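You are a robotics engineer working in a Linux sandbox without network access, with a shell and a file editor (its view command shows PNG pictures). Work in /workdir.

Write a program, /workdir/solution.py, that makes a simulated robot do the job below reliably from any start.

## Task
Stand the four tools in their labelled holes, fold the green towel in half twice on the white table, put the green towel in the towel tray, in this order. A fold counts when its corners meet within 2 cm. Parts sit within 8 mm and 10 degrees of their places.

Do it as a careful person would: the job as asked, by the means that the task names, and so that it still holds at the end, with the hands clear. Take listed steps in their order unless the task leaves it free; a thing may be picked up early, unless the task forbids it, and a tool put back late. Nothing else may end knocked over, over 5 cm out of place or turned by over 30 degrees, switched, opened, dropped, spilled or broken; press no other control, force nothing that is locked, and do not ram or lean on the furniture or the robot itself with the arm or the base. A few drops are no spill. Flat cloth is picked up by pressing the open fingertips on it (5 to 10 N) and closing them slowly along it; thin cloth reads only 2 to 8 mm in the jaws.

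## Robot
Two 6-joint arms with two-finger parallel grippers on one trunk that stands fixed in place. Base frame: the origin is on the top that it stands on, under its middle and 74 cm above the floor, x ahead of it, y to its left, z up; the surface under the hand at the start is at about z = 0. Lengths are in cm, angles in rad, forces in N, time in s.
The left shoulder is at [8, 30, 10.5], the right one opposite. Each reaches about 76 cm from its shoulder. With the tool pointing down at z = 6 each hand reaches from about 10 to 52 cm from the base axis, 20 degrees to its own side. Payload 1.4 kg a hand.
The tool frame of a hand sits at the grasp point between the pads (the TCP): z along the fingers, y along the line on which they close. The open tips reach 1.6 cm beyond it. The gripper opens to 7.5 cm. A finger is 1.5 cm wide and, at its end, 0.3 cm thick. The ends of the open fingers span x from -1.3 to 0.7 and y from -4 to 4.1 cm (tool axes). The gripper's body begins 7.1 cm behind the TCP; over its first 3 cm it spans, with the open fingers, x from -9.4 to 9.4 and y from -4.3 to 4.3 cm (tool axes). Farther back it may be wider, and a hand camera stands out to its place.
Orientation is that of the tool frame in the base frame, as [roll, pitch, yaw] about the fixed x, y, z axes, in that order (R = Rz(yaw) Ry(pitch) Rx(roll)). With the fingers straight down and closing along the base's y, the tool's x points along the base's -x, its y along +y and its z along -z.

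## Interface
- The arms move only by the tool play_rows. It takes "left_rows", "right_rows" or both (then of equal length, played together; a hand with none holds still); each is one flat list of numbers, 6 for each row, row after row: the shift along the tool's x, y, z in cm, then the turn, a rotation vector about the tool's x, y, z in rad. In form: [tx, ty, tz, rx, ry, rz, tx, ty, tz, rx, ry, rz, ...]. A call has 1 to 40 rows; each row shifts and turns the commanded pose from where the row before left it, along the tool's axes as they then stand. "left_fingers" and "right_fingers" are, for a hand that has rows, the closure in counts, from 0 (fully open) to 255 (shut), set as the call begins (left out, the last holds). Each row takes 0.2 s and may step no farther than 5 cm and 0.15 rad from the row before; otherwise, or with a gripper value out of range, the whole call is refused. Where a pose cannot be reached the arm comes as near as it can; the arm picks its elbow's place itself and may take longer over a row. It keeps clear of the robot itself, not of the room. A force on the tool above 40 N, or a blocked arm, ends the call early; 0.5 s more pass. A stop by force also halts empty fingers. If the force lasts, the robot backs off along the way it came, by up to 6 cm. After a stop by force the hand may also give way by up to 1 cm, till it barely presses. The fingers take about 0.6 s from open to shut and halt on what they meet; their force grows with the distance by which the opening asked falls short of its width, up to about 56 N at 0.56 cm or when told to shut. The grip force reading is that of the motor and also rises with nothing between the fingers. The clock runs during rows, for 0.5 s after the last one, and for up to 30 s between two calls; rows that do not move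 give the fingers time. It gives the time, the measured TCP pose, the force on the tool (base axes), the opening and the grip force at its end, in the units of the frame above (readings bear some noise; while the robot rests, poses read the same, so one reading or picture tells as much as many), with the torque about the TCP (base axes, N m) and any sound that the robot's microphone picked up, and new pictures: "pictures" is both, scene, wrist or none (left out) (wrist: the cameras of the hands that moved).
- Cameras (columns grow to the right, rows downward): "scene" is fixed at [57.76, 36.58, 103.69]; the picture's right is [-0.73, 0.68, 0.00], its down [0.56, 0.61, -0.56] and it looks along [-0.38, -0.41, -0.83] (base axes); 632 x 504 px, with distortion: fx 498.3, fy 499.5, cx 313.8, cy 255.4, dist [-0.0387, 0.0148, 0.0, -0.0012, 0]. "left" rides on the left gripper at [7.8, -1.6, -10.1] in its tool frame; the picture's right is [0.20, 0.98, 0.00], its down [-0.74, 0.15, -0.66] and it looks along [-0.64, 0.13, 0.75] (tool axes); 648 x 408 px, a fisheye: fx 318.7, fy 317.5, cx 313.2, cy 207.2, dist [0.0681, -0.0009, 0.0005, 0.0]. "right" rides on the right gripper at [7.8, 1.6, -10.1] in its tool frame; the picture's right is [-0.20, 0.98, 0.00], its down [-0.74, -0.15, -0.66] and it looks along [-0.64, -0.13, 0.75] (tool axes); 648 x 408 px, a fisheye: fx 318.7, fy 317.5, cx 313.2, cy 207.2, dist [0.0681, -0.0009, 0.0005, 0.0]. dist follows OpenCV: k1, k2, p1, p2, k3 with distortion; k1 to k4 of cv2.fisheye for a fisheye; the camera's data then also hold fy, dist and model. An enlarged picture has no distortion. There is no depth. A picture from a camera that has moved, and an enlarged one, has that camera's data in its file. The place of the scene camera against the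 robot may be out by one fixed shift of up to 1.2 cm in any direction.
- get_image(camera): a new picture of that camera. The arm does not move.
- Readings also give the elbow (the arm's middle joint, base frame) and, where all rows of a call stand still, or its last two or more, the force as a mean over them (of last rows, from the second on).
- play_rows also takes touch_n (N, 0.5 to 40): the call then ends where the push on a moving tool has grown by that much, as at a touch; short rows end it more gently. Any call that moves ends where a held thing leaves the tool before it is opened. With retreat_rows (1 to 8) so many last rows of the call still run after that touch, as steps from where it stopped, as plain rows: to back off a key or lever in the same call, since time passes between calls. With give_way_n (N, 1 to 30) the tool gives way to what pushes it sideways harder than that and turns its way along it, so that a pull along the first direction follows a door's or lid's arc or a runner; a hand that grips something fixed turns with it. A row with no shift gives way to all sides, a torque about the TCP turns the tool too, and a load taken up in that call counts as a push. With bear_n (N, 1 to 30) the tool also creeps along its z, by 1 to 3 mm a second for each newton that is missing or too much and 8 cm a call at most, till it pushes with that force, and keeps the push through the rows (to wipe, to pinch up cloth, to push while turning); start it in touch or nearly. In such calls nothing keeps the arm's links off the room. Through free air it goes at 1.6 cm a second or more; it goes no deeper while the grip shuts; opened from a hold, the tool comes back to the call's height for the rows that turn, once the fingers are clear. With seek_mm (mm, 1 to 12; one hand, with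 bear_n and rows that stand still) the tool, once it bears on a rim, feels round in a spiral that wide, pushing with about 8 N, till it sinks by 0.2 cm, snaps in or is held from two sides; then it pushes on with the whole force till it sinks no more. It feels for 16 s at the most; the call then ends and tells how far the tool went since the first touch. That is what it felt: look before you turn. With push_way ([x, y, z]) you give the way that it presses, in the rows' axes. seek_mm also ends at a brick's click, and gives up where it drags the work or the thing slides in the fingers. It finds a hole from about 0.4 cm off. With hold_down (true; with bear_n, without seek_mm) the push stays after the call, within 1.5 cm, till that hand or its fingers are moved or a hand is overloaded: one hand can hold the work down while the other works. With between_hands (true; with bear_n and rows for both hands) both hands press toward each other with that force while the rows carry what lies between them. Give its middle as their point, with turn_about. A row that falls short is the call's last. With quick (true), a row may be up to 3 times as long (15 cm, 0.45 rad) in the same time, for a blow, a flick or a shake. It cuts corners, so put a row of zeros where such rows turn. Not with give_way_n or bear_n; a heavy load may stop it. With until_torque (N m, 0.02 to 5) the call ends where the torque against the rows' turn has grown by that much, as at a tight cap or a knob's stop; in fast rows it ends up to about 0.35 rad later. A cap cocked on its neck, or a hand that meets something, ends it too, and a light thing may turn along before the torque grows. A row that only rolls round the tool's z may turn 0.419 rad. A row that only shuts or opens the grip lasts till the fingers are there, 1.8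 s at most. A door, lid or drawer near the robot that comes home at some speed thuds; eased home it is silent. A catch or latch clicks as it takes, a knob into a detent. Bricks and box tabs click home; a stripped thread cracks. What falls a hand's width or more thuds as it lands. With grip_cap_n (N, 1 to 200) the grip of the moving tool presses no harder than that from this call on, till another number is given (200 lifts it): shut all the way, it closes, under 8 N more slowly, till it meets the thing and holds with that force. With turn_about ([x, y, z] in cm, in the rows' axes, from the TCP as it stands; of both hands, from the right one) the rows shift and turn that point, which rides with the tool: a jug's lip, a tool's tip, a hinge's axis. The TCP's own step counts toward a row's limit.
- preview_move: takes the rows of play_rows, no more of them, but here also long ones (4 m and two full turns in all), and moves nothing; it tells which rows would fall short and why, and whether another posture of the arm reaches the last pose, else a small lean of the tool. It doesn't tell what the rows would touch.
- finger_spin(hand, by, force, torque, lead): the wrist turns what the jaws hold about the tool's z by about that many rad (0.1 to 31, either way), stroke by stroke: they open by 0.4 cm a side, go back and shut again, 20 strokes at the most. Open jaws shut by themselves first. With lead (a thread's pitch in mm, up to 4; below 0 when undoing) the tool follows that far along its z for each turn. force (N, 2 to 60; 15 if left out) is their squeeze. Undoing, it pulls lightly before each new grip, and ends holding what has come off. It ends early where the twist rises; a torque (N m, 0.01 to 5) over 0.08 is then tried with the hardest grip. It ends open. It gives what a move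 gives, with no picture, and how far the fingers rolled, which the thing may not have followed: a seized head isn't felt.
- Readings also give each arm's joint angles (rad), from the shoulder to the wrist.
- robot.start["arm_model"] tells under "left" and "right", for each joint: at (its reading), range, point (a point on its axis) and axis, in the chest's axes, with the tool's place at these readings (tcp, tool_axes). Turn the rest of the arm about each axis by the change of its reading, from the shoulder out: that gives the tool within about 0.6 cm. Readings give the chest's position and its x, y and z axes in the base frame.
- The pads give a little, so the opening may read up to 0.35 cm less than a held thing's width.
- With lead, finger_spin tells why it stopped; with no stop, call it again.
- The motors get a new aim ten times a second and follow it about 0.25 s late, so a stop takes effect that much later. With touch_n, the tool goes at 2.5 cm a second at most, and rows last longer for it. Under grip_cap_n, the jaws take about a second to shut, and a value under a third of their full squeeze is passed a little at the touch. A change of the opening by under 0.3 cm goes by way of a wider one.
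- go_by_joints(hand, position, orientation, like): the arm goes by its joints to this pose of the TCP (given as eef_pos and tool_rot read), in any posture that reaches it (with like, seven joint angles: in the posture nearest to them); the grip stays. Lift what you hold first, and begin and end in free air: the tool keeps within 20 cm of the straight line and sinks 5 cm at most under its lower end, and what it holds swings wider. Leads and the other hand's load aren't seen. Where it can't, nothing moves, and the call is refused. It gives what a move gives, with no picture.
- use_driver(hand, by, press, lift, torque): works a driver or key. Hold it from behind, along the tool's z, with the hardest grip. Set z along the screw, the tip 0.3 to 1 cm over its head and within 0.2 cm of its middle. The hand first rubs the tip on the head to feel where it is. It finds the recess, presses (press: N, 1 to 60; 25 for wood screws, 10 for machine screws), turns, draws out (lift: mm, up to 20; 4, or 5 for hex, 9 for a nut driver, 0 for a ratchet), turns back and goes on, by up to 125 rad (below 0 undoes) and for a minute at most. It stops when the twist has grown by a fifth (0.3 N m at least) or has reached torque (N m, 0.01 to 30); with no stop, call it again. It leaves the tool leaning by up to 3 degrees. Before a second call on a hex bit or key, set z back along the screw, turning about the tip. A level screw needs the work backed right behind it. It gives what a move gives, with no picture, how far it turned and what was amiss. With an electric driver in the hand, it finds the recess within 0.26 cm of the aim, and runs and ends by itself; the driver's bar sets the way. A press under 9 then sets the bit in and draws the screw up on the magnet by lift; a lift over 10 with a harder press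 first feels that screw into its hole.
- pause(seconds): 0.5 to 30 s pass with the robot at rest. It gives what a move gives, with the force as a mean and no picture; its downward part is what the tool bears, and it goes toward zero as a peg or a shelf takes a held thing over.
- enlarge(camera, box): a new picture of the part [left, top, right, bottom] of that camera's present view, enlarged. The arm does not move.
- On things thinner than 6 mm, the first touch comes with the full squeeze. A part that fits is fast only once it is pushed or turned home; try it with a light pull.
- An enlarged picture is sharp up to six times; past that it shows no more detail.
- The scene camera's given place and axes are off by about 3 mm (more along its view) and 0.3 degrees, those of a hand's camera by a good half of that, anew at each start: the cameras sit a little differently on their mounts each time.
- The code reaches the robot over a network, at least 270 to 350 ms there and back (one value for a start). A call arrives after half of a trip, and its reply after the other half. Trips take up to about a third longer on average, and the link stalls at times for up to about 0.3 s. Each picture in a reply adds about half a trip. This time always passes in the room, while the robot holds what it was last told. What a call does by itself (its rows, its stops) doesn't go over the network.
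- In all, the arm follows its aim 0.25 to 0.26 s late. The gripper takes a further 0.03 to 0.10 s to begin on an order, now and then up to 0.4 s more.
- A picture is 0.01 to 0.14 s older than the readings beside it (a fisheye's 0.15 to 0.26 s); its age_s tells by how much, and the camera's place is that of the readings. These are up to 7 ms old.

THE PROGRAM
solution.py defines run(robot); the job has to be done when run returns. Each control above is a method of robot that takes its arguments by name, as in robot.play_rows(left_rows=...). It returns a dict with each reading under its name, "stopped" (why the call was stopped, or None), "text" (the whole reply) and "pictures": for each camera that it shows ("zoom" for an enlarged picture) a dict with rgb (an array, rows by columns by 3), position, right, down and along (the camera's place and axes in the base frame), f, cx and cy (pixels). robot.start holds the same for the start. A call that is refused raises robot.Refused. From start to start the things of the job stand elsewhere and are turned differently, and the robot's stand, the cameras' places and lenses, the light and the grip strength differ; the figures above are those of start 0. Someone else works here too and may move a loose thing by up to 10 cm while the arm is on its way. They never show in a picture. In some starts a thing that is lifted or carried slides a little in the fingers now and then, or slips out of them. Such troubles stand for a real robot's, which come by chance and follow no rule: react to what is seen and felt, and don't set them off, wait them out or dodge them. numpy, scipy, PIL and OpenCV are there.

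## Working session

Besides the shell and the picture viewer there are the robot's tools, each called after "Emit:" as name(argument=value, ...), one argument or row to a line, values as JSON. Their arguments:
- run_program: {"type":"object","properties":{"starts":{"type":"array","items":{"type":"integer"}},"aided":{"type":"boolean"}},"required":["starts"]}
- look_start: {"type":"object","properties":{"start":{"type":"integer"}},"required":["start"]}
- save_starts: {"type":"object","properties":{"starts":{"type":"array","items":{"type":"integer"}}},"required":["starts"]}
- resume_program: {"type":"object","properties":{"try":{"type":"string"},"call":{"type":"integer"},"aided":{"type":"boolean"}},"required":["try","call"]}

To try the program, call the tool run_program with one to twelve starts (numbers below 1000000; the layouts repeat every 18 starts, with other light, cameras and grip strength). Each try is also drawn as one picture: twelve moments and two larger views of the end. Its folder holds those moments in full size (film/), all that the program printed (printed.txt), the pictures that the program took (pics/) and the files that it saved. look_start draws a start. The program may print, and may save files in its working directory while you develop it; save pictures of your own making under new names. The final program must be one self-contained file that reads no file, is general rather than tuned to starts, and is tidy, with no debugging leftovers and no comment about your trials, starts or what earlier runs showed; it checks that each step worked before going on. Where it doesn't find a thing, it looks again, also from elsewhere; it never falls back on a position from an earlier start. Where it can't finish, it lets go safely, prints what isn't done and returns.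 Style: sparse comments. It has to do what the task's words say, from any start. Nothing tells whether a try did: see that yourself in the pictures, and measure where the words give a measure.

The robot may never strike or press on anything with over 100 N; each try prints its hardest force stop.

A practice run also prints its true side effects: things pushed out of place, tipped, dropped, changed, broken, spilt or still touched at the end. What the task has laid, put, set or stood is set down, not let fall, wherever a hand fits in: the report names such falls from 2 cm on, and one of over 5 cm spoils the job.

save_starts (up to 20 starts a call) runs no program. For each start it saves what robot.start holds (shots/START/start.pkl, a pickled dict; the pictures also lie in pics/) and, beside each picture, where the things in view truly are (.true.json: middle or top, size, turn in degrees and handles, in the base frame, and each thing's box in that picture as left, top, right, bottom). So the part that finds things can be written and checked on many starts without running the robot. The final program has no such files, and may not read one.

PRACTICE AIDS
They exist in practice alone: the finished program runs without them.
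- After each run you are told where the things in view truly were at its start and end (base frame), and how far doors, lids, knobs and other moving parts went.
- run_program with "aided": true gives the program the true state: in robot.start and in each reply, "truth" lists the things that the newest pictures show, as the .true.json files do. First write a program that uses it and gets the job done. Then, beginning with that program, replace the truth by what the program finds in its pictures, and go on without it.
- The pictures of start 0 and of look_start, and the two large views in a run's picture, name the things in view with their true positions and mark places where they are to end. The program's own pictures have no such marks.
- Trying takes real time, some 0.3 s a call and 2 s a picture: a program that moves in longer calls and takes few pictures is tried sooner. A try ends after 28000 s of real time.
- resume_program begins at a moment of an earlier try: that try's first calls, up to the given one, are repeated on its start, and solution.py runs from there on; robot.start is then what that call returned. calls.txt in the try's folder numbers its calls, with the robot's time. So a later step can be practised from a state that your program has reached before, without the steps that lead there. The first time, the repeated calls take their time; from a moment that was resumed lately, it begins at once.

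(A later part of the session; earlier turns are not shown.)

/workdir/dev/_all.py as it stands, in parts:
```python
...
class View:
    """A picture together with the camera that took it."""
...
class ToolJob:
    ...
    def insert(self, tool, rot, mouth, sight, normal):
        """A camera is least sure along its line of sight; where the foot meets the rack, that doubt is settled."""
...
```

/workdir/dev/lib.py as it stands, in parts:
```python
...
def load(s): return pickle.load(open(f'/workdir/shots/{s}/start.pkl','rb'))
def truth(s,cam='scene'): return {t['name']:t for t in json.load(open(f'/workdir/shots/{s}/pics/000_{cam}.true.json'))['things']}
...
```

```bash
cd /workdir && cat src/55_tray.py src/60_cloth.py src/70_hands.py; cat dev/log.py dev/e13.py dev/e14.py dev/e16.py
```

```text
# Tray frame: on the table under its middle, x along its length.
TRAY_HALF, TRAY_HEIGHT, TRAY_FLOOR = vec(13.0, 10.7), 2.5, 0.4
TRAY = box_corners([0, 0, TRAY_HEIGHT / 2], at(TRAY_HALF, TRAY_HEIGHT / 2))
QUADRANTS = np.array([[1, 1, 0], [-1, 1, 0], [-1, -1, 0], [1, -1, 0]])


def tray_contrast(view, shade, middles, yaw, gap):
    """How much darker it is inside the tray's outline than outside, for each place of its middle."""
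    corners = (QUADRANTS * at(TRAY_HALF, 0)) @ turn(UP * yaw).T
    sides = []
    for a, b in zip(corners, np.roll(corners, 1, 0)):
        edge, outward = middles[:, None] + np.linspace(a, b, 14)[2:-2], unit(a + b)
        edge[..., 2] = TRAY_HEIGHT * ((view.pos - edge) @ outward < 0)
        steps = sample(shade, view.project(edge + gap * outward)) - sample(shade, view.project(edge - gap * outward))
        sides.append(np.nan_to_num(np.tanh(steps / 0.8) * view.shows(view.project(edge), 8)).mean(1))
    return np.mean(sides, 0)


def find_tray(view):
    shade = np.log(cv2.GaussianBlur(view.rgb.mean(2).astype(np.float32), (0, 0), 0.7) + 6)
    shade[view.blind | grown(colour_mask(view, "green"), 2)] = np.nan
    middles, yaws = Map(TABLE_LOW + 9, TABLE_HIGH - 6, 1.2).points(), np.arange(0, np.pi, 0.08)
    for gap in (1.0, 0.5, 0.3):
        scores = np.array([tray_contrast(view, shade, middles, yaw, gap) for yaw in yaws])
        turned, placed = np.unravel_index(np.argmax(scores), scores.shape)
        middle, yaw = middles[placed], yaws[turned]
        middles, yaws = Map(middle - gap, middle + gap, gap / 5).points(), yaw + gap * np.linspace(-0.08, 0.08, 9)
    note("tray", middle, np.degrees(yaw), scores.max())
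    return Pose(middle, turn(UP * wrap(yaw, np.pi))) if scores.max() > 0.38 else None


TOWEL_SHORT, TOWEL_LONG = 28.0, 39.0
TOWEL_DIAGONAL = np.hypot(TOWEL_SHORT, TOWEL_LONG)
TABLE = Map(TABLE_LOW, TABLE_HIGH + [3, 0], 0.2)


def green_in(view):
    return (grown(colour_mask(view, "green"), 3) & colour_mask(view, "green", 0.8)).astype(np.float32)


class Corner:
    def __init__(self, pos, inward, angle, index):
        self.pos, self.inward, self.angle, self.index = pos, inward, angle, index

    def inset(self, distance):
        return self.pos + distance * self.inward


class Shape:
    """The towel's outline on the table."""

    def __init__(self, mask):
        self.mask = mask
        self.area = mask.sum() * TABLE.cell ** 2
        self.middle = at(TABLE.xy[mask].mean(0), 0)
        rim = ndimage.gaussian_filter1d(TABLE.low + outline(mask)[:, ::-1] * TABLE.cell, 1.0, axis=0, mode="wrap")
        run = np.r_[0, np.cumsum(np.linalg.norm(np.diff(rim, axis=0), axis=1))]
        steps = np.arange(0, run[-1], 0.2)
        self.rim = np.c_[np.interp(steps, run, rim[:, 0]), np.interp(steps, run, rim[:, 1]), 0 * steps]

    def corners(self, widest=2.4):
        """The outline's outward bends, each with the angle between its sides."""
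        before, after = (unit(np.roll(self.rim, steps, 0) - self.rim) for steps in (18, -18))
        angles = np.arccos(np.clip((before * after).sum(1), -1, 1))
        sharpest = np.flatnonzero((angles == ndimage.minimum_filter1d(angles, 25, mode="wrap")) & (angles < widest))
        found = [Corner(self.rim[i], unit(before[i] + after[i]), angles[i], i) for i in sharpest]
        return [corner for corner in found if self.covers(corner.inset(0.7))]

    def covers(self, point):
        return bool(ndimage.map_coordinates(self.mask, TABLE.cells(point)[:, None], order=0)[0])

    def offset_in(self, view, point, level, slack=2.5):
        """How far off the outline around the point appears in a hand's picture, or None if it looks different."""
        near = Map(point - 4 - slack, point + 4 + slack, 0.1)
        margin = int(slack / near.cell)
        known = near.picture(view, level, (~view.blind).astype(np.float32))
        seen = (2 * near.picture(view, level, green_in(view)) - 1) * known
        expected = 2 * sample(self.mask.astype(np.float32), TABLE.cells(near.xy)[..., ::-1]) - 1
        weight = np.exp(-((near.xy - point[:2]) ** 2).sum(-1) / 18).astype(np.float32)
        inner = np.s_[margin:-margin, margin:-margin]
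        match = cv2.matchTemplate(seen, (expected * weight)[inner], cv2.TM_CCORR)
        match /= cv2.matchTemplate(known, weight[inner], cv2.TM_CCORR) + 1
        shifts = (np.moveaxis(np.indices(match.shape), 0, -1) - margin) * near.cell
        best = np.unravel_index(np.argmax(match - 0.003 * (shifts ** 2).sum(-1)), match.shape)
        note("match", shifts[best], match[best])
        return at(shifts[best], 0) if match[best] > 0.75 and abs(shifts[best]).max() < slack - 0.15 else None


def find_towel(view):
    found = blobs(closed(TABLE.picture(view, 0.2, green_in(view)) > 0.5, 1), 40 / TABLE.cell ** 2)
    return Shape(ndimage.binary_fill_holes(found[0])) if found else None


TIP = vec(0.2, 0, 1.6)
PINCH_JAWS, PINCH_PRESS_N, EMPTY = 4.5, 8, 0.1


def tip_of(arm):
    return arm.pose.to_world(TIP)


def hand_at(point, yaw, tilt=0.0):
    rot = pointing(yaw, tilt)
    return Pose(point - rot @ TIP, rot)


def pinching(arm, point, yaw):
    """The most upright hand that has both fingertips on the table at the point; None if there is none."""
    poses = (hand_at(point, yaw, tilt) for tilt in sorted(np.linspace(-0.45, 0.45, 31), key=abs))
    return next((pose for pose in poses if min(arm.margin(pose), arm.margin(pose.raised(1.5))) > 0.08), None)


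def drawn_back(pose, height):
    """The hand moved along its fingers until its tips are at this height."""
    return pose.moved(pose.rot[:, 2] * (height - pose.to_world(TIP)[2]) / pose.rot[2, 2])


def reaching(arm, point, yaw):
    """The hand with its fingertips at the point, tipped outward as far as it has to be; None if out of reach."""
    outward = bearing(point - arm.base)
    pose = hand_at(point, outward + np.clip(wrap(yaw - outward), -1.9, 1.9))
    return arm.eased(pose, 0.06, TIP, heading(yaw)) or arm.eased(pose, 0.06, TIP)


class Hands:
    """Pinches, moves and releases cloth. A pinch raises a ridge that runs along the hand's yaw."""

    def __init__(self, rig, obstacles):
        self.rig, self.obstacles = rig, obstacles
        self.levels, self.yaws = dict.fromkeys(rig.arms, 0.0), dict.fromkeys(rig.arms, 0.0)

    def other(self, arm):
        return self.rig.left if arm is self.rig.right else self.rig.right

    def around(self, arm):
        centres, radii = all_balls(self.other(arm), self.other(arm).pose)
        return self.obstacles + [lambda points: (cdist(points, centres) - radii).min(1) - 1.0]

    def pinch(self, shape, spots, jaws=PINCH_JAWS):
        rig, aims = self.rig, {}
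        for arm, (point, yaw) in spots.items():
            self.yaws[arm] = yaw
            space = Space(arm, self.around(arm), max(jaws, arm.opening))
            rig.travel(space, reaching(arm, point + 5 * UP, yaw), jaws=jaws, rest=1)
        for arm, (point, yaw) in spots.items():
            offset = shape.offset_in(rig.hand_view(arm), point, self.levels[arm] + 0.1)
            if offset is None:
                raise Failed("the towel is no longer as it was")
            aims[arm] = drawn_back(pinching(arm, at(point + offset, self.levels[arm]), yaw), self.levels[arm] + 1.2)
        rig.move({arm: [aim] for arm, aim in aims.items()}, step=1.2)
        rig.settle(aims, 0.2)
        braces = {arm: arm.braced(aim, PINCH_PRESS_N) for arm, aim in aims.items()}
        rig.move({arm: [aim] * 4 + [aim.toward(drawn_back(braces[arm], aim.to_world(TIP)[2]), part)
                                    for part in np.linspace(0, 1, 8)] for arm, aim in aims.items()},
                 rest=2, bear_n=PINCH_PRESS_N)
        self.level_fingers(spots)
        for arm in spots:
            self.levels[arm] = np.clip(tip_of(arm)[2] - 0.1, -1.2, 1.2)
            note("touch", arm.name, tip_of(arm) - aims[arm].to_world(TIP), np.degrees(arm.pose.rot[2, :2]), arm.force)
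        self.stay(spots, rest=3, bear_n=PINCH_PRESS_N, jaws=0, grip_cap_n=7)
        note("shut", [(arm.opening, tip_of(arm) - aims[arm].to_world(TIP), np.degrees(arm.pose.rot[2, :2])) for arm in spots])
        self.stay(spots, jaws=0, grip_cap_n=200)
        rig.move({arm: [Pose(arm.pose.pos + aim.pos - braces[arm].pos + UP, aim.rot @ braces[arm].rot.T @ arm.pose.rot)]
                  for arm, aim in aims.items()}, step=1.2)
        note("pinched", [(arm.opening, tip_of(arm) - aims[arm].to_world(TIP)) for arm in spots], towel_truth())

    def level_fingers(self, arms):
        """Leans each pressing hand until its torque shows that both fingertips bear."""
        leans = dict.fromkeys(arms, 0.0)
        for _ in range(7):
            goals = {}
            for arm in arms:
                ridge = heading(self.yaws[arm])
                torque = arm.torque - np.cross(tip_of(arm) - arm.pose.pos, arm.force) / 100
                share = 200 * (torque @ ridge) / (arm.opening * max(arm.force[2], 4))
                note("  share", arm.name, share, np.degrees(arm.pose.rot[2, 1]), arm.force[2]) if VERBOSE else 0
                if abs(share) > 0.5 and not 0 < abs(leans[arm]) < 0.012:
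                    leans[arm] = np.sign(share) * (abs(leans[arm]) / (2 if share * leans[arm] < 0 else 1) or 0.035)
                    goals[arm] = arm.pose.turned(turn(leans[arm] * ridge), tip_of(arm))
            if not goals:
                return
            self.rig.move({arm: [goals.get(arm, arm.pose)] for arm in arms}, rest=2, bear_n=PINCH_PRESS_N)

    def stay(self, arms, **options):
        return self.rig.move({arm: [arm.pose] for arm in arms}, **options)

    def carry(self, tracks, yaws=None, step=2.0, **options):
        """Moves the fingertips through the points in step with each other, turning the hands to the yaws on the way."""
        tracks = {arm: np.array([tip_of(arm), *points]) for arm, points in tracks.items()}
        run = np.r_[0, np.cumsum(np.max([np.linalg.norm(np.diff(t, axis=0), axis=1) for t in tracks.values()], 0))]
        marks = np.linspace(0, run[-1], int(run[-1] / step) + 2)[1:]
        paths = {}
        for arm, track in tracks.items():
            points = np.transpose([np.interp(marks, run, axis) for axis in track.T])
            turns = np.interp(marks, run[[0, -1]], [self.yaws[arm], (yaws or self.yaws)[arm]])
            paths[arm], self.yaws[arm] = [reaching(arm, *way) for way in zip(points, turns)], turns[-1]
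            if not all(paths[arm]):
                raise Failed(f"the {arm.name} hand cannot reach far enough")
        return self.rig.move(paths, step=1.5 * step, **options)

    def lay(self, ends, yaws, way, drop):
        """Lets the cloth hang, drop cm long, and draws it down onto the table along way until the hands are at ends."""
        profile = [(drop + 4, drop + 2), (drop - 5, drop - 4), (3, 3), (0, 0.5)]
        tracks = {arm: [at(end - back * way, self.levels[arm] + height) for back, height in profile]
                  for arm, end in ends.items()}
        self.carry({arm: [tip_of(arm) + 0.3 * drop * UP, track[0]] for arm, track in tracks.items()}, yaws, rest=3)
        note("hanging", [(arm.opening, tip_of(arm), arm.force) for arm in ends], towel_truth())
        if VERBOSE: self.rig.zoom(box_corners([33, -18, 14], [20, 28, 14]))  #DEV
        self.carry({arm: track[1:] for arm, track in tracks.items()})
        note("laid", [(arm.opening, tip_of(arm)) for arm in ends], towel_truth())

    def release(self, *arms):
        self.stay(arms, jaws=PINCH_JAWS, rest=2)
        self.carry({arm: [tip_of(arm) + 6 * UP] for arm in arms})

    def look(self, arms=None):
        for arm in self.rig.arms if arms is None else arms:
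            self.rig.stand_aside(arm, Map([18, -54], [50, 6], 5.0).points(), self.around(arm))
        return find_towel(self.rig.zoom(box_corners([32, -22, 0], [20, 32, 0])))


import pickle as _pk, time as _tm, os as _os, traceback as _tb
np.set_printoptions(precision=2, suppress=True, linewidth=200)
TRUTH = {}
class Logged:
    def __init__(self, robot):
        self._r = robot; self.start = robot.start; self.Refused = robot.Refused; self.n = 0
        self.f = open('log.pkl', 'wb'); self._put('start', {}, robot.start); self.clock = 0
    def _put(self, name, kw, r):
        for t in r.get('truth') or []: TRUTH[t['name']] = t
        self.clock = r.get('clock', getattr(self, 'clock', 0))
        rr = dict(r)
        rr['pictures'] = {c: {**p, 'rgb': cv2.imencode('.png', p['rgb'], [cv2.IMWRITE_PNG_COMPRESSION, 1])[1]} for c, p in (r.get('pictures') or {}).items()}
        _pk.dump((self.n, name, kw, rr), self.f); self.f.flush()
    def __getattr__(self, name):
        def f(**kw):
            self.n += 1
            r = getattr(self._r, name)(**kw)
            self._put(name, kw, r)
            short = [l for l in r['text'].split('\n') if 'out of reach' in l or 'sound' in l or 'left the' in l]
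            if (r['stopped'] and 'touch_n' not in kw) or short: print('   !', self.n, r['stopped'], short)
            return r
        return f
def note(*a):
    print('[%d %.0fs]' % (ROBOT.n, ROBOT.clock), *[round(float(x), 3) if isinstance(x, (float, np.floating)) else x for x in a])
def towel_truth():
    t = TRUTH.get('green towel')
    return (t['own_corners'], t['lies_open'], t['top_z']) if t else None
def truth_of(tool):
    for k, t in TRUTH.items():
        if tool.name in k: return t['centre'], t['tilt'], t['foot_top_z'][0]
def dev_setup(robot):
    if 'scene' not in robot.start['pictures']: robot.start['pictures'] = robot.get_image(camera='scene')['pictures']
    rig = Rig(robot)
    if robot.start['clock'] < 1: rig.move({a: [a.eased(a.pose.raised(h)) for h in (3, 6)] for a in rig.arms})
    for a in rig.arms:
        if a.opening > 1.5: rig.stand_aside(a, [a.base + [x, y, 0] for x in (-3, 3) for y in (-9, -6, 6, 9)])
    rig.calibrate_scene()
    return rig
RACK_DEV = [rod([15.5, y, 0], [15.5, y, h], r) for y, h, r in ((-53.2, 10.5, 1.8), (-48.4, 8.5, 1.3), (-43.8, 7, 1), (-39.3, 12.6, 1.2))] + [block(Pose([15.5, -46.45, 0], np.eye(3)), RACK_SOLIDS[1][0])]

def show(s):
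    cs = s.corners(); note(round(s.area), [(np.round(c.pos[:2], 1).tolist(), round(np.degrees(c.angle))) for c in cs], towel_truth()); return cs
def dev_hands(rig):
    H = Hands(rig, RACK_DEV)
    for a in rig.arms: H.yaws[a] = a.joints[0] - a.joints[5]
    return H
VERBOSE = False
def cdiff():
    c = np.array(towel_truth()[0]); return c[1] - c[0], c[2] - c[3], c[3] - c[0], 'max %.1f %.1f' % (cdist(c[:, :2], c[:, :2]).max(), cdist(c, c).max())
VERBOSE = True
def run(robot):
    rig = dev_setup(robot); L, R = rig.arms; H = dev_hands(rig)
    H.lay({L: vec(14, 1, 0), R: vec(26, -40.5, 0)}, H.yaws, heading(np.pi + 0.2), 21)
    H.release(L, R)
    s = H.look(); cs = show(s)
    near = lambda p: min(cs, key=lambda c: norm(c.pos[:2] - p))
    a, b = near([40, -5]), near([25, -44]); along = unit(b.pos - a.pos)
    ya = bearing(a.inward) + np.pi / 2; ya = -1.0 + wrap(ya + 1.0, np.pi); yb = bearing(-along)
    H.pinch(s, {L: (a.inset(3.2), ya), R: (b.inset(3.0), yb)})
    assert min(L.opening, R.opening) > EMPTY
    dy = -np.pi / 2 - bearing(along)
    H.lay({L: vec(43, 0.5, 0), R: vec(46, -34.5, 0)}, {L: ya + dy, R: yb + dy}, heading(0.08), 24)
    H.release(L, R)
    s = H.look(); cs = show(s)
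    a, b = near([18, 3]).pos, near([20, -37]).pos; along = unit(b - a); inward = np.cross(UP, along)
    H.pinch(s, {L: (a + 1.5 * along + 3 * inward, bearing(along)), R: (b - 1.5 * along + 3 * inward, bearing(-along))})
    assert min(L.opening, R.opening) > EMPTY
    H.lay({L: vec(20, 1, 0), R: vec(23, -35.5, 0)}, {L: -1.49, R: 1.65}, heading(np.pi + 0.08), 25)
    H.release(L, R)
    s = H.look(); cs = show(s)
VERBOSE = True
def run(robot):
    rig = dev_setup(robot); L, R = rig.arms; H = dev_hands(rig)
    s = H.look(); cs = show(s)
    near = lambda p: min(cs, key=lambda c: norm(c.pos[:2] - p))
    a, b = near([46, 3]).pos, near([47, -37]).pos; along = unit(b - a); inward = -np.cross(UP, along)
    H.pinch(s, {L: (a + 1.5 * along + 13.8 * inward, bearing(along)), R: (b - 1.5 * along + 13.8 * inward, bearing(-along))})
    assert min(L.opening, R.opening) > EMPTY
    H.lay({L: vec(21, 1.5, 0), R: vec(22, -35, 0)}, {L: -1.54, R: 1.6}, heading(np.pi + 0.03), 12)
    H.release(L, R)
    s = H.look(); cs = show(s)
    H.pinch(s, {R: (s.middle, 0.03)})
    assert R.opening > EMPTY
    H.lay({R: vec(28, 0, 0)}, {R: 0.0}, heading(np.pi / 2), 17)
    H.release(R)
    s = H.look(); cs = show(s)
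def run(robot):
    rig = dev_setup(robot); L, R = rig.arms; H = dev_hands(rig)
    near = lambda p: min(cs, key=lambda c: norm(c.pos[:2] - p))
    s = H.look(); cs = show(s)
    for name, jaws, hem, ending in (('back2', 3.4, 2.2, [(2, 3.5), (-1.5, 2.2), (0.5, 0.1)]), ('back1', 3.4, 2.2, [(2, 3.5), (-1, 2.0), (0.2, 0.2)]),
                                    ('vert', 3.4, 2.2, [(3, 3.5), (0, 2.0), (0, 0.2)]), ('back2', 3, 2.0, [(2, 3.5), (-1.5, 2.2), (0.5, 0.1)])):
        a, b = near([18, 3]).pos, near([20, -37]).pos; along = unit(b - a); inward = np.cross(UP, along)
        H.pinch(s, {L: (a + 1.5 * along + hem * inward, bearing(along)), R: (b - 1.5 * along + hem * inward, bearing(-along))}, jaws)
        assert min(L.opening, R.opening) > EMPTY
        def go(way, **k): H.carry({L: [vec(21 + x, 1.5, z + H.levels[L]) for x, z in way], R: [vec(23 + x, -35, z + H.levels[R]) for x, z in way]}, {L: -1.52, R: 1.62}, **k)
        go([(5, 10), (29, 28)], rest=3); go([(20, 21), ending[0]]); go(ending[1:], step=0.6)
        rig.hand_view(L); rig.hand_view(R); t0 = towel_truth()[0]; tips = tip_of(R), tip_of(L)
        H.release(L, R)
        rig.hand_view(L); rig.hand_view(R)
        s = H.look(); cs = s.corners(); c = np.array(towel_truth()[0])
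        print('RES', name, 'tips', *tips, 'held', t0[0], t0[3], 'free', c[0], c[3], 'sides %.1f %.1f' % (norm(c[0] - c[1]), norm(c[2] - c[3])))
```

```bash
cd /workdir && cat dev/e3.py dev/e5.py dev/lib.py dev/mz.py dev/ed.py build.py m.py; ls runs/031_start4 runs/031_start4/pics; cat runs/031_start4/printed.txt | cut -c1-260
```

```text
def run(robot):
    rig = Rig(robot)
    rig.move({a: [a.eased(a.pose.raised(h)) for h in (3, 6)] for a in rig.arms})
    for a in rig.arms:
        rig.stand_aside(a, [a.base + [x, y, 0] for x in (-3, 3) for y in (-9, -6, 6, 9)])
    rig.calibrate_scene()
    job = ToolJob(rig)
    try: job.run()
    finally:
        print(' ' * 1500); print(job.undone())
        for k, t in TRUTH.items():
            if 'tilt' in t and 'plug' not in k and 'motor' not in k: print(k, t['centre'], t['tilt'], t['foot_top_z'])
def show(s):
    cs = s.corners(); note(round(s.area), [(np.round(c.pos[:2], 1).tolist(), round(np.degrees(c.angle))) for c in cs]); return cs
def run(robot):
    rig = dev_setup(robot); L, R = rig.arms; H = Hands(rig, RACK_DEV)
    A, B = L, R; H.yaws[L] = -0.8
    length = 31
    for cycle in range(4):
        sg = -1 if A is R else 1; p0 = vec(29, -1, 0) if A is R else vec(27, -20, 0); u = unit([0.3, sg, 0])
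        for k in range(3):
            H.carry({A: [tip_of(A) + 3 * UP, p0 + (length + 7) * UP]}, {A: -sg * 0.8}, rest=3)
            H.carry({A: [p0 + length * (u * dy + z * UP) for dy, z in ((.15, .98), (.45, .8), (.85, .6), (.87, .5))]}, {A: sg * 0.1})
            s = H.look([B]); cs = show(s)
            c = min(cs, key=lambda c: c.pos @ u + 3 * abs(c.angle - 1.5))
            length = min(47, 1.14 * norm(c.pos - tip_of(A))); note("length", length)
            if (c.pos - p0) @ u > 9: continue
            H.pinch(B, s, c.inset(2.2))
            if B.opening > 0.08: break
            H.release(B); H.look([B])
        assert B.opening > 0.08
        d = norm(tip_of(L) - tip_of(R)); note("distance", d)
        H.carry({L: [tip_of(L) + 8 * UP, vec(32, 10, 32)], R: [tip_of(R) + 8 * UP, vec(32, 10 - d + 1, 32)]}, rest=3)
        for i in range(6):
            rig.hand_view(R)
            r = H.carry({R: [at(tip_of(R), 31.5) - [0, 2.0, 0]]}, step=0.3, touch_n=6)
            note("stretch", norm(tip_of(L) - tip_of(R)), r["stopped"], L.force, R.force, L.opening)
            if r["stopped"] or norm(tip_of(L) - tip_of(R)) > 46: break
        rig.hand_view(R); rig.zoom(box_corners([32, -13, 16], [8, 28, 18]))
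        d = norm(tip_of(L) - tip_of(R)) - 1
        assert min(L.opening, R.opening) > 0.08
        if d > 41.5: break
        rig.go(A, A.pose, jaws=3, rest=2)
        H.carry({A: [vec(24, sg * 35, 30)]})
        A, B, length = B, A, 46
    way = [(26, 28), (34, 19), (45, 8), (47, 0.8)]
    H.carry({L: [vec(x, -1, z) for x, z in way], R: [vec(x, -1 - d, z) for x, z in way]})
    s = H.look([]); cs = show(s)
    rig.scene_view()
import glob,pickle,json,os,sys
_src=''.join(open(f).read() for f in sorted(glob.glob('/workdir/src/*.py')))
exec(compile(_src,'/workdir/dev/_all.py','exec'))
open('/workdir/dev/_all.py','w').write(_src)
np.set_printoptions(precision=2,suppress=True,linewidth=200)
def load(s): return pickle.load(open(f'/workdir/shots/{s}/start.pkl','rb'))
def truth(s,cam='scene'): return {t['name']:t for t in json.load(open(f'/workdir/shots/{s}/pics/000_{cam}.true.json'))['things']}
def pic(path):
    d=json.load(open(path[:-4]+'.json')); d['rgb']=cv2.imread(path)[:,:,::-1].copy(); return d
def save(name,rgb): cv2.imwrite('/workdir/v/'+name+'.png',rgb[:,:,::-1] if rgb.ndim==3 else rgb)
def tile(ims,cols):
    ims=[i if i.ndim==3 else np.dstack([i]*3) for i in ims]
    h=max(i.shape[0] for i in ims); w=max(i.shape[1] for i in ims)
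    ims=[cv2.copyMakeBorder(i,0,h-i.shape[0],0,w-i.shape[1],0) for i in ims]
    while len(ims)%cols: ims.append(np.zeros_like(ims[0]))
    return np.vstack([np.hstack(ims[i:i+cols]) for i in range(0,len(ims),cols)])
def poly(im,px,col=(255,0,0),closed=True,th=1):
    cv2.polylines(im,[np.round(np.clip(px,-3000,3000)*16).astype(np.int32)],closed,col,th,cv2.LINE_AA,4)
def note(*a): print(*a)
def rundir(k): return glob.glob('/workdir/runs/%03d_*'%k)[0] if isinstance(k,int) else '/workdir/runs/%03d_start%d'%k
def readlog(k,decode=True):
    out=[]
    with open(rundir(k)+'/log.pkl','rb') as f:
        while True:
            try: e=pickle.load(f)
            except Exception: break
            if decode:
                for p in e[3]['pictures'].values(): p['rgb']=cv2.imdecode(p['rgb'],1)
            out.append(e)
    return out
def tr(r): return {t['name']:t for t in r.get('truth') or []}
def label(im,s): cv2.putText(im,str(s),(4,16),0,0.55,(255,0,0),2); return im
def hview(L,n,side='right'):
    v=View(L[n][3]['pictures'][side]); m=n
    while side+'_eef_pos' not in L[m][3]: m-=1
    arm=Arm(side,L[0][3]); arm.read(L[m][3]); o=arm.opening
    v.blind=grown(np.any([v.covered_by(arm.pose.to_world(p)) for p in [finger_points(o,1),finger_points(o,-1),PALM]],0),5)
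    return v,arm
def crop(v,pts,draw,scale=3,pad=25,mask=None):
    px=v.project(pts); lo=np.maximum(px.min(0)-pad,0).astype(int); hi=np.minimum(px.max(0)+pad,v.size).astype(int)
    im=v.rgb[lo[1]:hi[1],lo[0]:hi[0]]; im=np.clip(im*(190/np.percentile(v.rgb,90)),0,255).astype(np.uint8)
    im=cv2.resize(im,None,fx=scale,fy=scale,interpolation=cv2.INTER_CUBIC)
    if mask is not None:
        m=cv2.resize(mask[lo[1]:hi[1],lo[0]:hi[0]].astype(np.uint8),None,fx=scale,fy=scale,interpolation=cv2.INTER_NEAREST)
        cv2.drawContours(im,cv2.findContours(m,cv2.RETR_LIST,cv2.CHAIN_APPROX_NONE)[0],-1,(0,255,0),1)
    for p in draw: poly(im,(cv2.convexHull(v.project(p).astype(np.float32))[:,0]-lo+0.5)*scale-0.5,(0,0,255))
    return im
class Fake:
    """kinematics only"""
    def __init__(s,d):
        s.start=d; s.arms={n:Arm(n,d) for n in ('left','right')}; s.rows=0; s.worst=9
    def get_image(s,camera): return {'pictures':s.start['pictures']}
    def play_rows(s,**k):
        r={'stopped':None}
        for n,a in s.arms.items():
            for row in np.reshape(k.get(n+'_rows',[]),(-1,6)):
                a.pose=Pose(a.pose.to_world(row[:3]),a.pose.rot@turn(row[3:])); s.rows+=1; s.worst=min(s.worst,a.margin(a.pose))
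            if n+'_fingers' in k: a.opening=7.5*(1-k[n+'_fingers']/255)
            q=np.zeros(7); q[a.USED]=a.inverse(a.pose)*a.sign+a.ZERO
            r.update({n+'_eef_pos':a.pose.pos,n+'_tool_rot':Rotation.from_matrix(a.pose.rot).as_euler('xyz'),n+'_joint angles':q,n+'_ft_force':[0,0,0],n+'_gripper_width':a.opening})
        return r
VERBOSE = False
# mz.py cols scale files... : crop each picture round the green
import sys,cv2,numpy as np
cols,size=int(sys.argv[1]),int(sys.argv[2]); ims=[]
for f in sys.argv[3:]:
    im=cv2.imread(f); h=cv2.cvtColor(im,cv2.COLOR_BGR2HSV)
    m=cv2.morphologyEx(((h[...,0]>38)&(h[...,0]<70)&(h[...,1]>80)&(h[...,2]>25)).astype(np.uint8),cv2.MORPH_OPEN,np.ones((7,7)))
    x,y,w,hh=cv2.boundingRect(m) if m.any() else (0,0,im.shape[1],im.shape[0])
    W=max(w+40,int((hh+40)*4/3)); s=size/W
    o=cv2.warpAffine(im,np.float32([[s,0,size/2-s*(x+w/2)],[0,s,size*3/8-s*(y+hh/2)]]),(size,size*3//4),flags=cv2.INTER_CUBIC)
    p=f.split('/'); cv2.putText(o,p[1][9:]+' '+p[-1][:-4],(4,14),0,0.45,(0,0,255),1); ims.append(o)
while len(ims)%cols: ims.append(np.zeros_like(ims[0]))
cv2.imwrite('/workdir/v/m.png',np.vstack([np.hstack(ims[i:i+cols]) for i in range(0,len(ims),cols)]))
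def sub(f,*pairs):
    p='/workdir/src/'+f; s=open(p).read()
    for a,b in zip(pairs[::2],pairs[1::2]):
        assert s.count(a)==1,(s.count(a),a)
        s=s.replace(a,b)
    open(p,'w').write(s)
def setdef(f,name,new):
    """replace a function or method by name"""
    import re
    p='/workdir/src/'+f; L=open(p).read().split('\n')
    idx=[i for i,l in enumerate(L) if re.match(r'\s*(def|class) '+name+r'\b',l)]; assert len(idx)==1,(name,idx)
    i=idx[0]; ind=len(L[i])-len(L[i].lstrip()); j=i+1
    while j<len(L) and (not L[j].strip() or len(L[j])-len(L[j].lstrip())>ind): j+=1
    while not L[j-1].strip(): j-=1
    if not new.strip():
        while not L[i-1].strip() and i>0: i-=1
    L[i:j]=new.strip('\n').split('\n') if new.strip() else []
    open(p,'w').write('\n'.join(L))
import glob,sys,re
# build.py final | build.py dev [experiment file]
src=''.join(open(f).read() for f in sorted(glob.glob('/workdir/src/*.py')))
if sys.argv[1]=='final':
    src=''.join(l for l in src.splitlines(True) if not re.match(r'\s*note\(',l) and not l.rstrip().endswith('#DEV'))
    src=src.rstrip()+'\n'
else:
    src+=open('/workdir/dev/log.py').read()
    if len(sys.argv)>2: src+='\n'+open(sys.argv[2]).read()
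    src+='''
_run = run
def run(robot):
    global ROBOT
    ROBOT = Logged(robot); t = _tm.time()
    try: _run(ROBOT)
    finally: print('real time %.0f cpu %.0f' % (_tm.time() - t, _tm.process_time()))
'''
compile(src,'solution.py','exec')
open('/workdir/solution.py','w').write(src)
import sys,cv2,numpy as np
# usage: m.py out cols scale files...
out,cols,sc=sys.argv[1],int(sys.argv[2]),float(sys.argv[3])
ims=[]
for f in sys.argv[4:]:
    im=cv2.imread(f)
    if im is None: continue
    im=cv2.resize(im,None,fx=sc,fy=sc,interpolation=cv2.INTER_AREA if sc<1 else cv2.INTER_CUBIC)
    p=f.split('/')
    cv2.putText(im,(p[1][4:]+' ' if p[0]=='runs' else '')+p[-1][:-4],(4,14),0,0.45,(0,0,255),1)
    ims.append(im)
h=max(i.shape[0] for i in ims); w=max(i.shape[1] for i in ims)
ims=[cv2.copyMakeBorder(i,0,h-i.shape[0],0,w-i.shape[1],0) for i in ims]
while len(ims)%cols: ims.append(np.zeros_like(ims[0]))
cv2.imwrite(out,np.vstack([np.hstack(ims[i:i+cols]) for i in range(0,len(ims),cols)]))
runs/031_start4:
calls.txt
film
film.png
log.pkl
pics
printed.txt
solution.py

runs/031_start4/pics:
273_zoom.json
273_zoom.png
274_scene.json
274_scene.png
277_scene.json
277_scene.png
278_zoom.json
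278_zoom.png
281_left.json
281_left.png
282_right.json
282_right.png
296_left.json
296_left.png
297_right.json
297_right.png
300_left.json
300_left.png
301_right.json
301_right.png
305_zoom.json
305_zoom.png
308_left.json
308_left.png
309_right.json
309_right.png
324_left.json
324_left.png
325_right.json
325_right.png
328_left.json
328_left.png
329_right.json
329_right.png
332_zoom.json
332_zoom.png
335_left.json
335_left.png
336_right.json
336_right.png
349_left.json
349_left.png
350_right.json
350_right.png
353_left.json
353_left.png
354_right.json
354_right.png
357_zoom.json
357_zoom.png
360_left.json
360_left.png
361_right.json
361_right.png
375_left.json
375_left.png
376_right.json
376_right.png
379_left.json
379_left.png
380_right.json
380_right.png
383_zoom.json
383_zoom.png
[4 514s] scene shift [ 0.32 -0.03  0.32] [True, True]
[5 514s] 945 [([30.7, -41.8], 96), ([46.5, -36.5], 127), ([45.2, 1.5], 107), ([17.6, -5.1], 91)] ([[30.5, -42.3, 0.1], [46.5, -36.7, 3.3], [45.5, 1.6, 0.3], [17.5, -5.0, 0.4]], 0.83, 3.3)
[8 526s] match [-0.3 -0.7] 0.913
[9 526s] match [ 0.3 -0.2] 0.953
[15 538s] touch left [-0.09 -0.01 -0.87] [ 0.4  -0.32] [0.05 0.87 8.92]
[15 538s] touch right [ 0.42 -0.5  -0.82] [16.88 -0.36] [-0.99  2.78  9.67]
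[16 542s] shut [(0.19, array([-0.06, -0.07, -0.85]), array([ 0.  , -0.09])), (0.27, array([ 0.61, -0.66, -0.85]), array([17.59, -0.3 ]))]
[18 545s] pinched [(0.18, array([-0.01, -0.18, -0.36])), (0.2, array([ 0.2 , -0.5 , -0.54]))] ([[31.5, -42.1, 0.1], [45.5, -36.5, 2.1], [43.5, 2.2, 0.4], [18.2, -5.1, 0.3]], 0.78, 2.3)
RES back2 tips [ 23.15 -35.05   0.56] [21.44  0.98  1.  ] held [21.3, -36.6, 0.1] [20.1, 2.8, 0.5] free [ 18.4 -36.5   0.1] [19.   2.4  0.1] sides 28.4 25.0
[33 582s] match [-0.5 -0.6] 0.904
[34 582s] match [0.2 0. ] 0.956
[41 596s] touch left [ 0.02 -0.02 -1.16] [ 0.63 -0.32] [ 0.39 -0.79  9.23]
[41 596s] touch right [-0.03 -0.04 -1.34] [ 0.23 -1.01] [0.24 1.26 9.84]
[42 599s] shut [(0.31, array([-0.21,  0.17, -1.19]), array([ 0.92, -0.89])), (0.3, array([-0.02, -0.22, -1.35]), array([ 0.8 , -0.95]))]
[44 602s] pinched [(0.31, array([-0.18,  0.2 , -0.85])), (0.3, array([-0.01, -0.1 , -0.66]))] ([[19.8, -36.7, 0.1], [46.0, -34.9, 1.1], [44.0, 3.6, 0.4], [19.5, 2.1, 0.1]], 0.9, 2.4)
RES back1 tips [ 23.11 -35.02   0.4 ] [21.07  1.02  0.9 ] held [21.4, -36.8, 0.1] [19.4, 2.8, 0.1] free [ 18.5 -36.3   0.1] [16.8  2.   0.1] sides 28.1 26.9
[59 638s] match [-0.1 -0.4] 0.889
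[60 638s] match [0.2 0.2] 0.947
[65 649s] touch left [-0.05  0.11 -1.07] [ 0.63 -0.84] [ 0.21 -2.67  9.56]
[65 649s] touch right [-0.08 -0.01 -1.13] [ 0.69 -0.95] [-0.69  1.32  8.56]
[66 652s] shut [(0.88, array([-0.02,  0.2 , -1.1 ]), array([ 0.8 , -0.78])), (0.29, array([ 0.04, -0.23, -1.11]), array([ 1.2 , -1.01]))]
[68 655s] pinched [(0.25, array([-0.07,  0.11, -0.81])), (0.28, array([-0.14,  0.01, -0.49]))] ([[19.5, -36.3, 0.1], [45.9, -34.1, 0.7], [42.7, 4.6, 0.4], [17.7, 1.5, 0.1]], 0.87, 2.8)
RES vert tips [ 22.91 -35.04   0.3 ] [21.19  0.52  0.92] held [21.3, -36.8, 0.1] [19.3, 1.4, 0.1] free [ 18.2 -35.4   0.1] [17.6  2.8  0.1] sides 28.5 27.0
[82 686s] match [ 0.  -0.6] 0.853
[83 686s] match [0.1 0.2] 0.953
[89 698s] touch left [ 0.14 -0.18 -1.16] [-0.17 -0.89] [-0.05 -1.68  9.31]
[89 698s] touch right [-0.03 -0.04 -1.11] [ 0.29 -1.12] [-1.1   1.45  9.74]
[90 702s] shut [(0.31, array([ 0.09, -0.08, -1.15]), array([ 0.11, -0.61])), (0.29, array([ 0.07, -0.21, -1.12]), array([ 0.63, -1.01]))]
[92 704s] pinched [(0.27, array([ 0.12, -0.24, -0.64])), (0.23, array([-0.11, -0.03, -0.42]))] ([[19.0, -35.6, 0.1], [45.4, -34.4, 0.7], [44.0, 4.5, 0.5], [18.9, 2.6, 0.1]], 0.89, 3.0)
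RES back2 tips [ 23.29 -35.01   0.13] [21.57  1.02  0.5 ] held [21.7, -36.8, 0.1] [19.7, 1.6, 0.1] free [ 20.8 -37.2   0.1] [18.7  0.7  0.1] sides 25.7 24.2
real time 324 cpu 5
```

```bash
cd /workdir && P=runs/031_start4/pics && python3 dev/mz.py 3 520 $P/278_zoom.png $P/305_zoom.png $P/332_zoom.png $P/357_zoom.png $P/383_zoom.png $P/349_left.png $P/353_left.png $P/350_right.png $P/354_right.png
```

```text
(no output)
```

View /workdir/v/m.png

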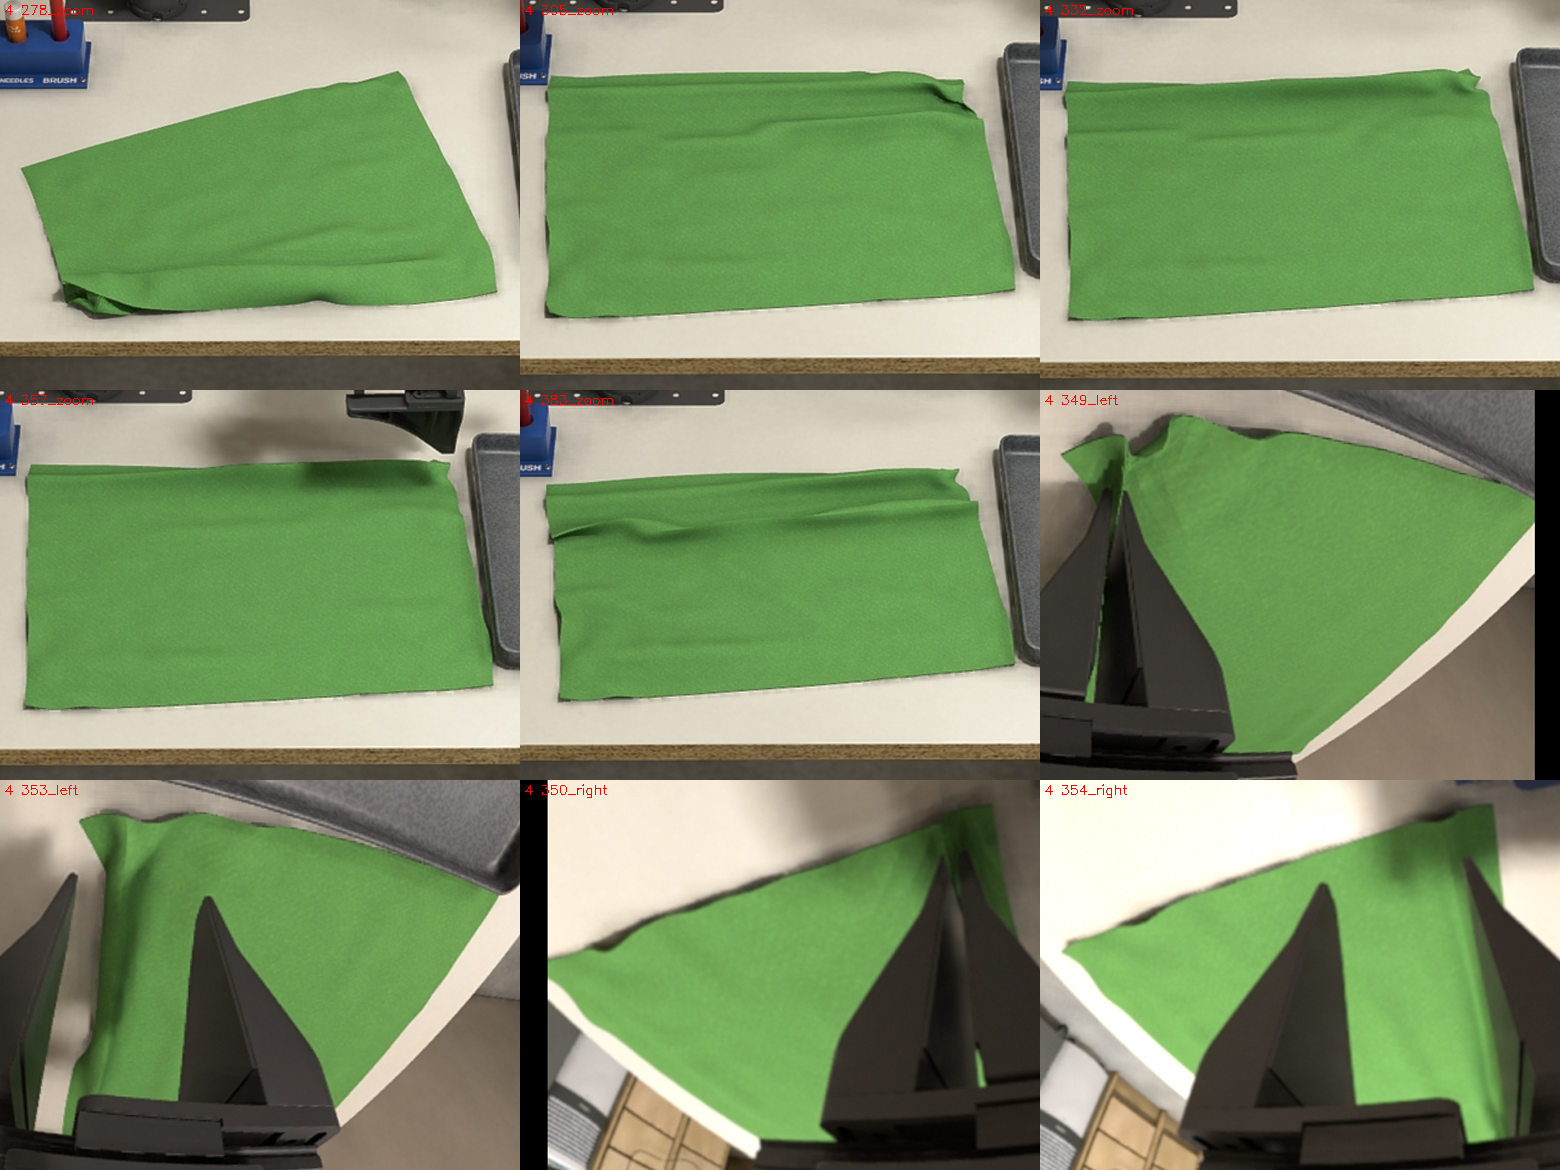

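```bash
cd /workdir; ls runs/028_start4/pics | grep png | tr '\n' ' '; python3 - <<'E'
import sys; sys.path.insert(0,'dev')
from lib import *
print()
for s in range(18):
    t=truth(s).get('green towel'); d=load(s); v=View(d['pictures']['scene'])
    print(s, np.round(v.pos), {k:t[k] for k in t if k in('centre','middle','size','top_z','lies_open')} if t else None, truth(s).get('towel tray',{}).get('centre'))
print(t)
E
cat dev/e4.py dev/e6.py; grep -n "heap" src/*.py
```

```text
240_scene.png 241_scene.png 243_zoom.png 248_zoom.png 252_left.png 253_right.png 265_zoom.png 271_zoom.png 275_left.png 276_right.png 286_zoom.png 293_zoom.png 
0 [ 58.  37. 104.] {'centre': [26.6, -9.2, 1.6], 'top_z': 5.8, 'lies_open': 0.24} [28.4, 19.9, 1.3]
1 [ 91. -27.  94.] {'centre': [26.6, -9.2, 1.6], 'top_z': 5.8, 'lies_open': 0.24} [28.8, 22.7, 1.3]
2 [22. 63. 97.] {'centre': [26.6, -9.2, 1.6], 'top_z': 5.8, 'lies_open': 0.24} [31.0, 21.3, 1.3]
3 [ 68. -51. 104.] {'centre': [26.6, -9.2, 1.6], 'top_z': 5.8, 'lies_open': 0.24} [28.2, 20.7, 1.3]
4 [126. -22. 106.] {'centre': [26.6, -9.2, 1.6], 'top_z': 5.8, 'lies_open': 0.24} [30.0, 16.4, 1.3]
5 [ 91. -45.  87.] {'centre': [26.6, -9.2, 1.6], 'top_z': 5.8, 'lies_open': 0.24} [32.7, 21.3, 1.3]
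6 [102. -11.  81.] {'centre': [26.6, -9.2, 1.6], 'top_z': 5.8, 'lies_open': 0.24} [32.5, 20.6, 1.3]
7 [ 99. -33.  82.] {'centre': [26.6, -9.2, 1.6], 'top_z': 5.8, 'lies_open': 0.24} [27.2, 21.5, 1.3]
8 [111.  20. 118.] {'centre': [26.6, -9.2, 1.6], 'top_z': 5.8, 'lies_open': 0.24} [33.0, 21.9, 1.3]
9 [15. 60. 99.] {'centre': [26.6, -9.2, 1.6], 'top_z': 5.8, 'lies_open': 0.24} [33.7, 18.7, 1.3]
10 [24. 64. 95.] {'centre': [26.6, -9.2, 1.6], 'top_z': 5.8, 'lies_open': 0.24} [31.5, 18.1, 1.3]
11 [ 90. -40.  90.] {'centre': [26.6, -9.2, 1.6], 'top_z': 5.8, 'lies_open': 0.24} [27.2, 22.0, 1.3]
12 [93.  2. 90.] {'centre': [26.6, -9.2, 1.6], 'top_z': 5.8, 'lies_open': 0.24} [29.1, 18.9, 1.3]
13 [102. -24.  81.] {'centre': [26.6, -9.2, 1.6], 'top_z': 5.8, 'lies_open': 0.24} [27.1, 22.9, 1.3]
14 [103. -12.  78.] {'centre': [26.6, -9.2, 1.6], 'top_z': 5.8, 'lies_open': 0.24} [32.7, 19.7, 1.3]
15 [56. 59. 88.] {'centre': [26.6, -9.2, 1.6], 'top_z': 5.8, 'lies_open': 0.24} [26.6, 19.6, 1.3]
16 [96.  4. 85.] {'centre': [26.6, -9.2, 1.6], 'top_z': 5.8, 'lies_open': 0.24} [33.5, 18.3, 1.3]
17 [67. 35. 99.] {'centre': [26.6, -9.2, 1.6], 'top_z': 5.8, 'lies_open': 0.24} [27.1, 19.1, 1.3]
{'name': 'green towel', 'centre': [26.6, -9.2, 1.6], 'corners': [[34.1, 4.4, 0.6], [23.1, 1.0, 1.3], [19.0, -15.0, 1.8], [30.3, -19.5, 1.0]], 'top_z': 5.8, 'own_corners': [[21.3, -13.7, 0.1], [30.3, -19.5, 1.0], [28.5, 3.7, 0.1], [23.9, 1.1, 0.1]], 'lies_open': 0.24, 'box': [242, 281, 328, 378]}
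def run(robot):
    rig = dev_setup(robot); L, R = rig.arms; H = Hands(rig, RACK_DEV)
    for i in range(3):
        s = H.look(); cs = s.corners(); note(s.area, [(c.pos[:2], round(np.degrees(c.angle))) for c in cs])
        if i and np.ptp(s.rim[:, 1]) > 44: break
        c = max(cs, key=lambda c: c.pos[1])
        H.pinch(R, s, c.inset(2.2))
        H.carry({R: [tip_of(R) + 12 * UP, vec(35, -2, 52)]}, rest=3)
        H.carry({R: [vec(35, -52, 1.0)]})
        H.release(R)
    a, c = min(cs, key=lambda c: c.pos[1]), max(cs, key=lambda c: c.pos[1])
    H.pinch(R, s, a.inset(2.2)); H.pinch(L, s, c.inset(2.2))
    d = norm(a.pos - c.pos) - 4.4
    H.carry({L: [tip_of(L) + 10 * UP, vec(26, -1, 27)], R: [tip_of(R) + 10 * UP, vec(26, -1 - d, 27)]}, rest=3)
    rig.zoom(box_corners([26, -23, 14], [8, 28, 16]))
    H.carry({L: [vec(47, -1, 0.8)], R: [vec(47, -1 - d, 0.8)]})
    H.release(L, R)
    s = H.look(); cs = s.corners(); note(s.area, [(c.pos[:2], round(np.degrees(c.angle))) for c in cs])
    rig.scene_view()
def run(robot):
    rig = dev_setup(robot); L, R = rig.arms; H = dev_hands(rig)
    H.carry({L: [tip_of(L) + [-11, 1, 1]], R: [tip_of(R) + [-2, 2, 1]]})
    H.release(L)
    for lean in (0, -0.04, 0.04, -0.08):
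        s = H.look([L]); cs = show(s)
        c = max([c for c in cs if c.pos[0] > 30], key=lambda c: c.pos[1])
        H.pinch(L, s, c.inset(2.8), yaw=bearing(c.pos - L.base) - 1.6, lean=lean)
        if L.opening > 0.08: break
        H.release(L)
    else: return
    H.carry({L: [tip_of(L) + 10 * UP, vec(26, 1, 33)], R: [tip_of(R) + 10 * UP, vec(26, -33, 33)]}, {L: H.yaws[L] + 0.6, R: 1.39}, rest=3)
    rig.zoom(box_corners([26, -17, 16], [8, 26, 18]))
    way = [(20, 31), (20, 27), (23, 23), (31, 17), (39, 9), (43.5, 3), (44, 0.5)]
    H.carry({L: [vec(x, 1, z) for x, z in way], R: [vec(x, -33, z) for x, z in way]})
    s = H.look([]); cs = show(s)
    rig.hand_view(L); rig.hand_view(R)
    H.release(L, R)
    rig.hand_view(L); rig.hand_view(R)
    s = H.look(); cs = show(s)
src/50_tools.py:69:    def __init__(self, rig, heap=()):
src/50_tools.py:70:        self.rig, self.arm, self.heap = rig, rig.right, list(heap)
src/50_tools.py:83:        return Space(self.arm, self.obstacles(without) + self.heap, opening, held and load_of(without, held))
src/50_tools.py:92:            self.rig.stand_aside(self.arm, spots, self.obstacles() + self.heap)
src/50_tools.py:153:        gaps = self.obstacles(tool) + self.heap
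```

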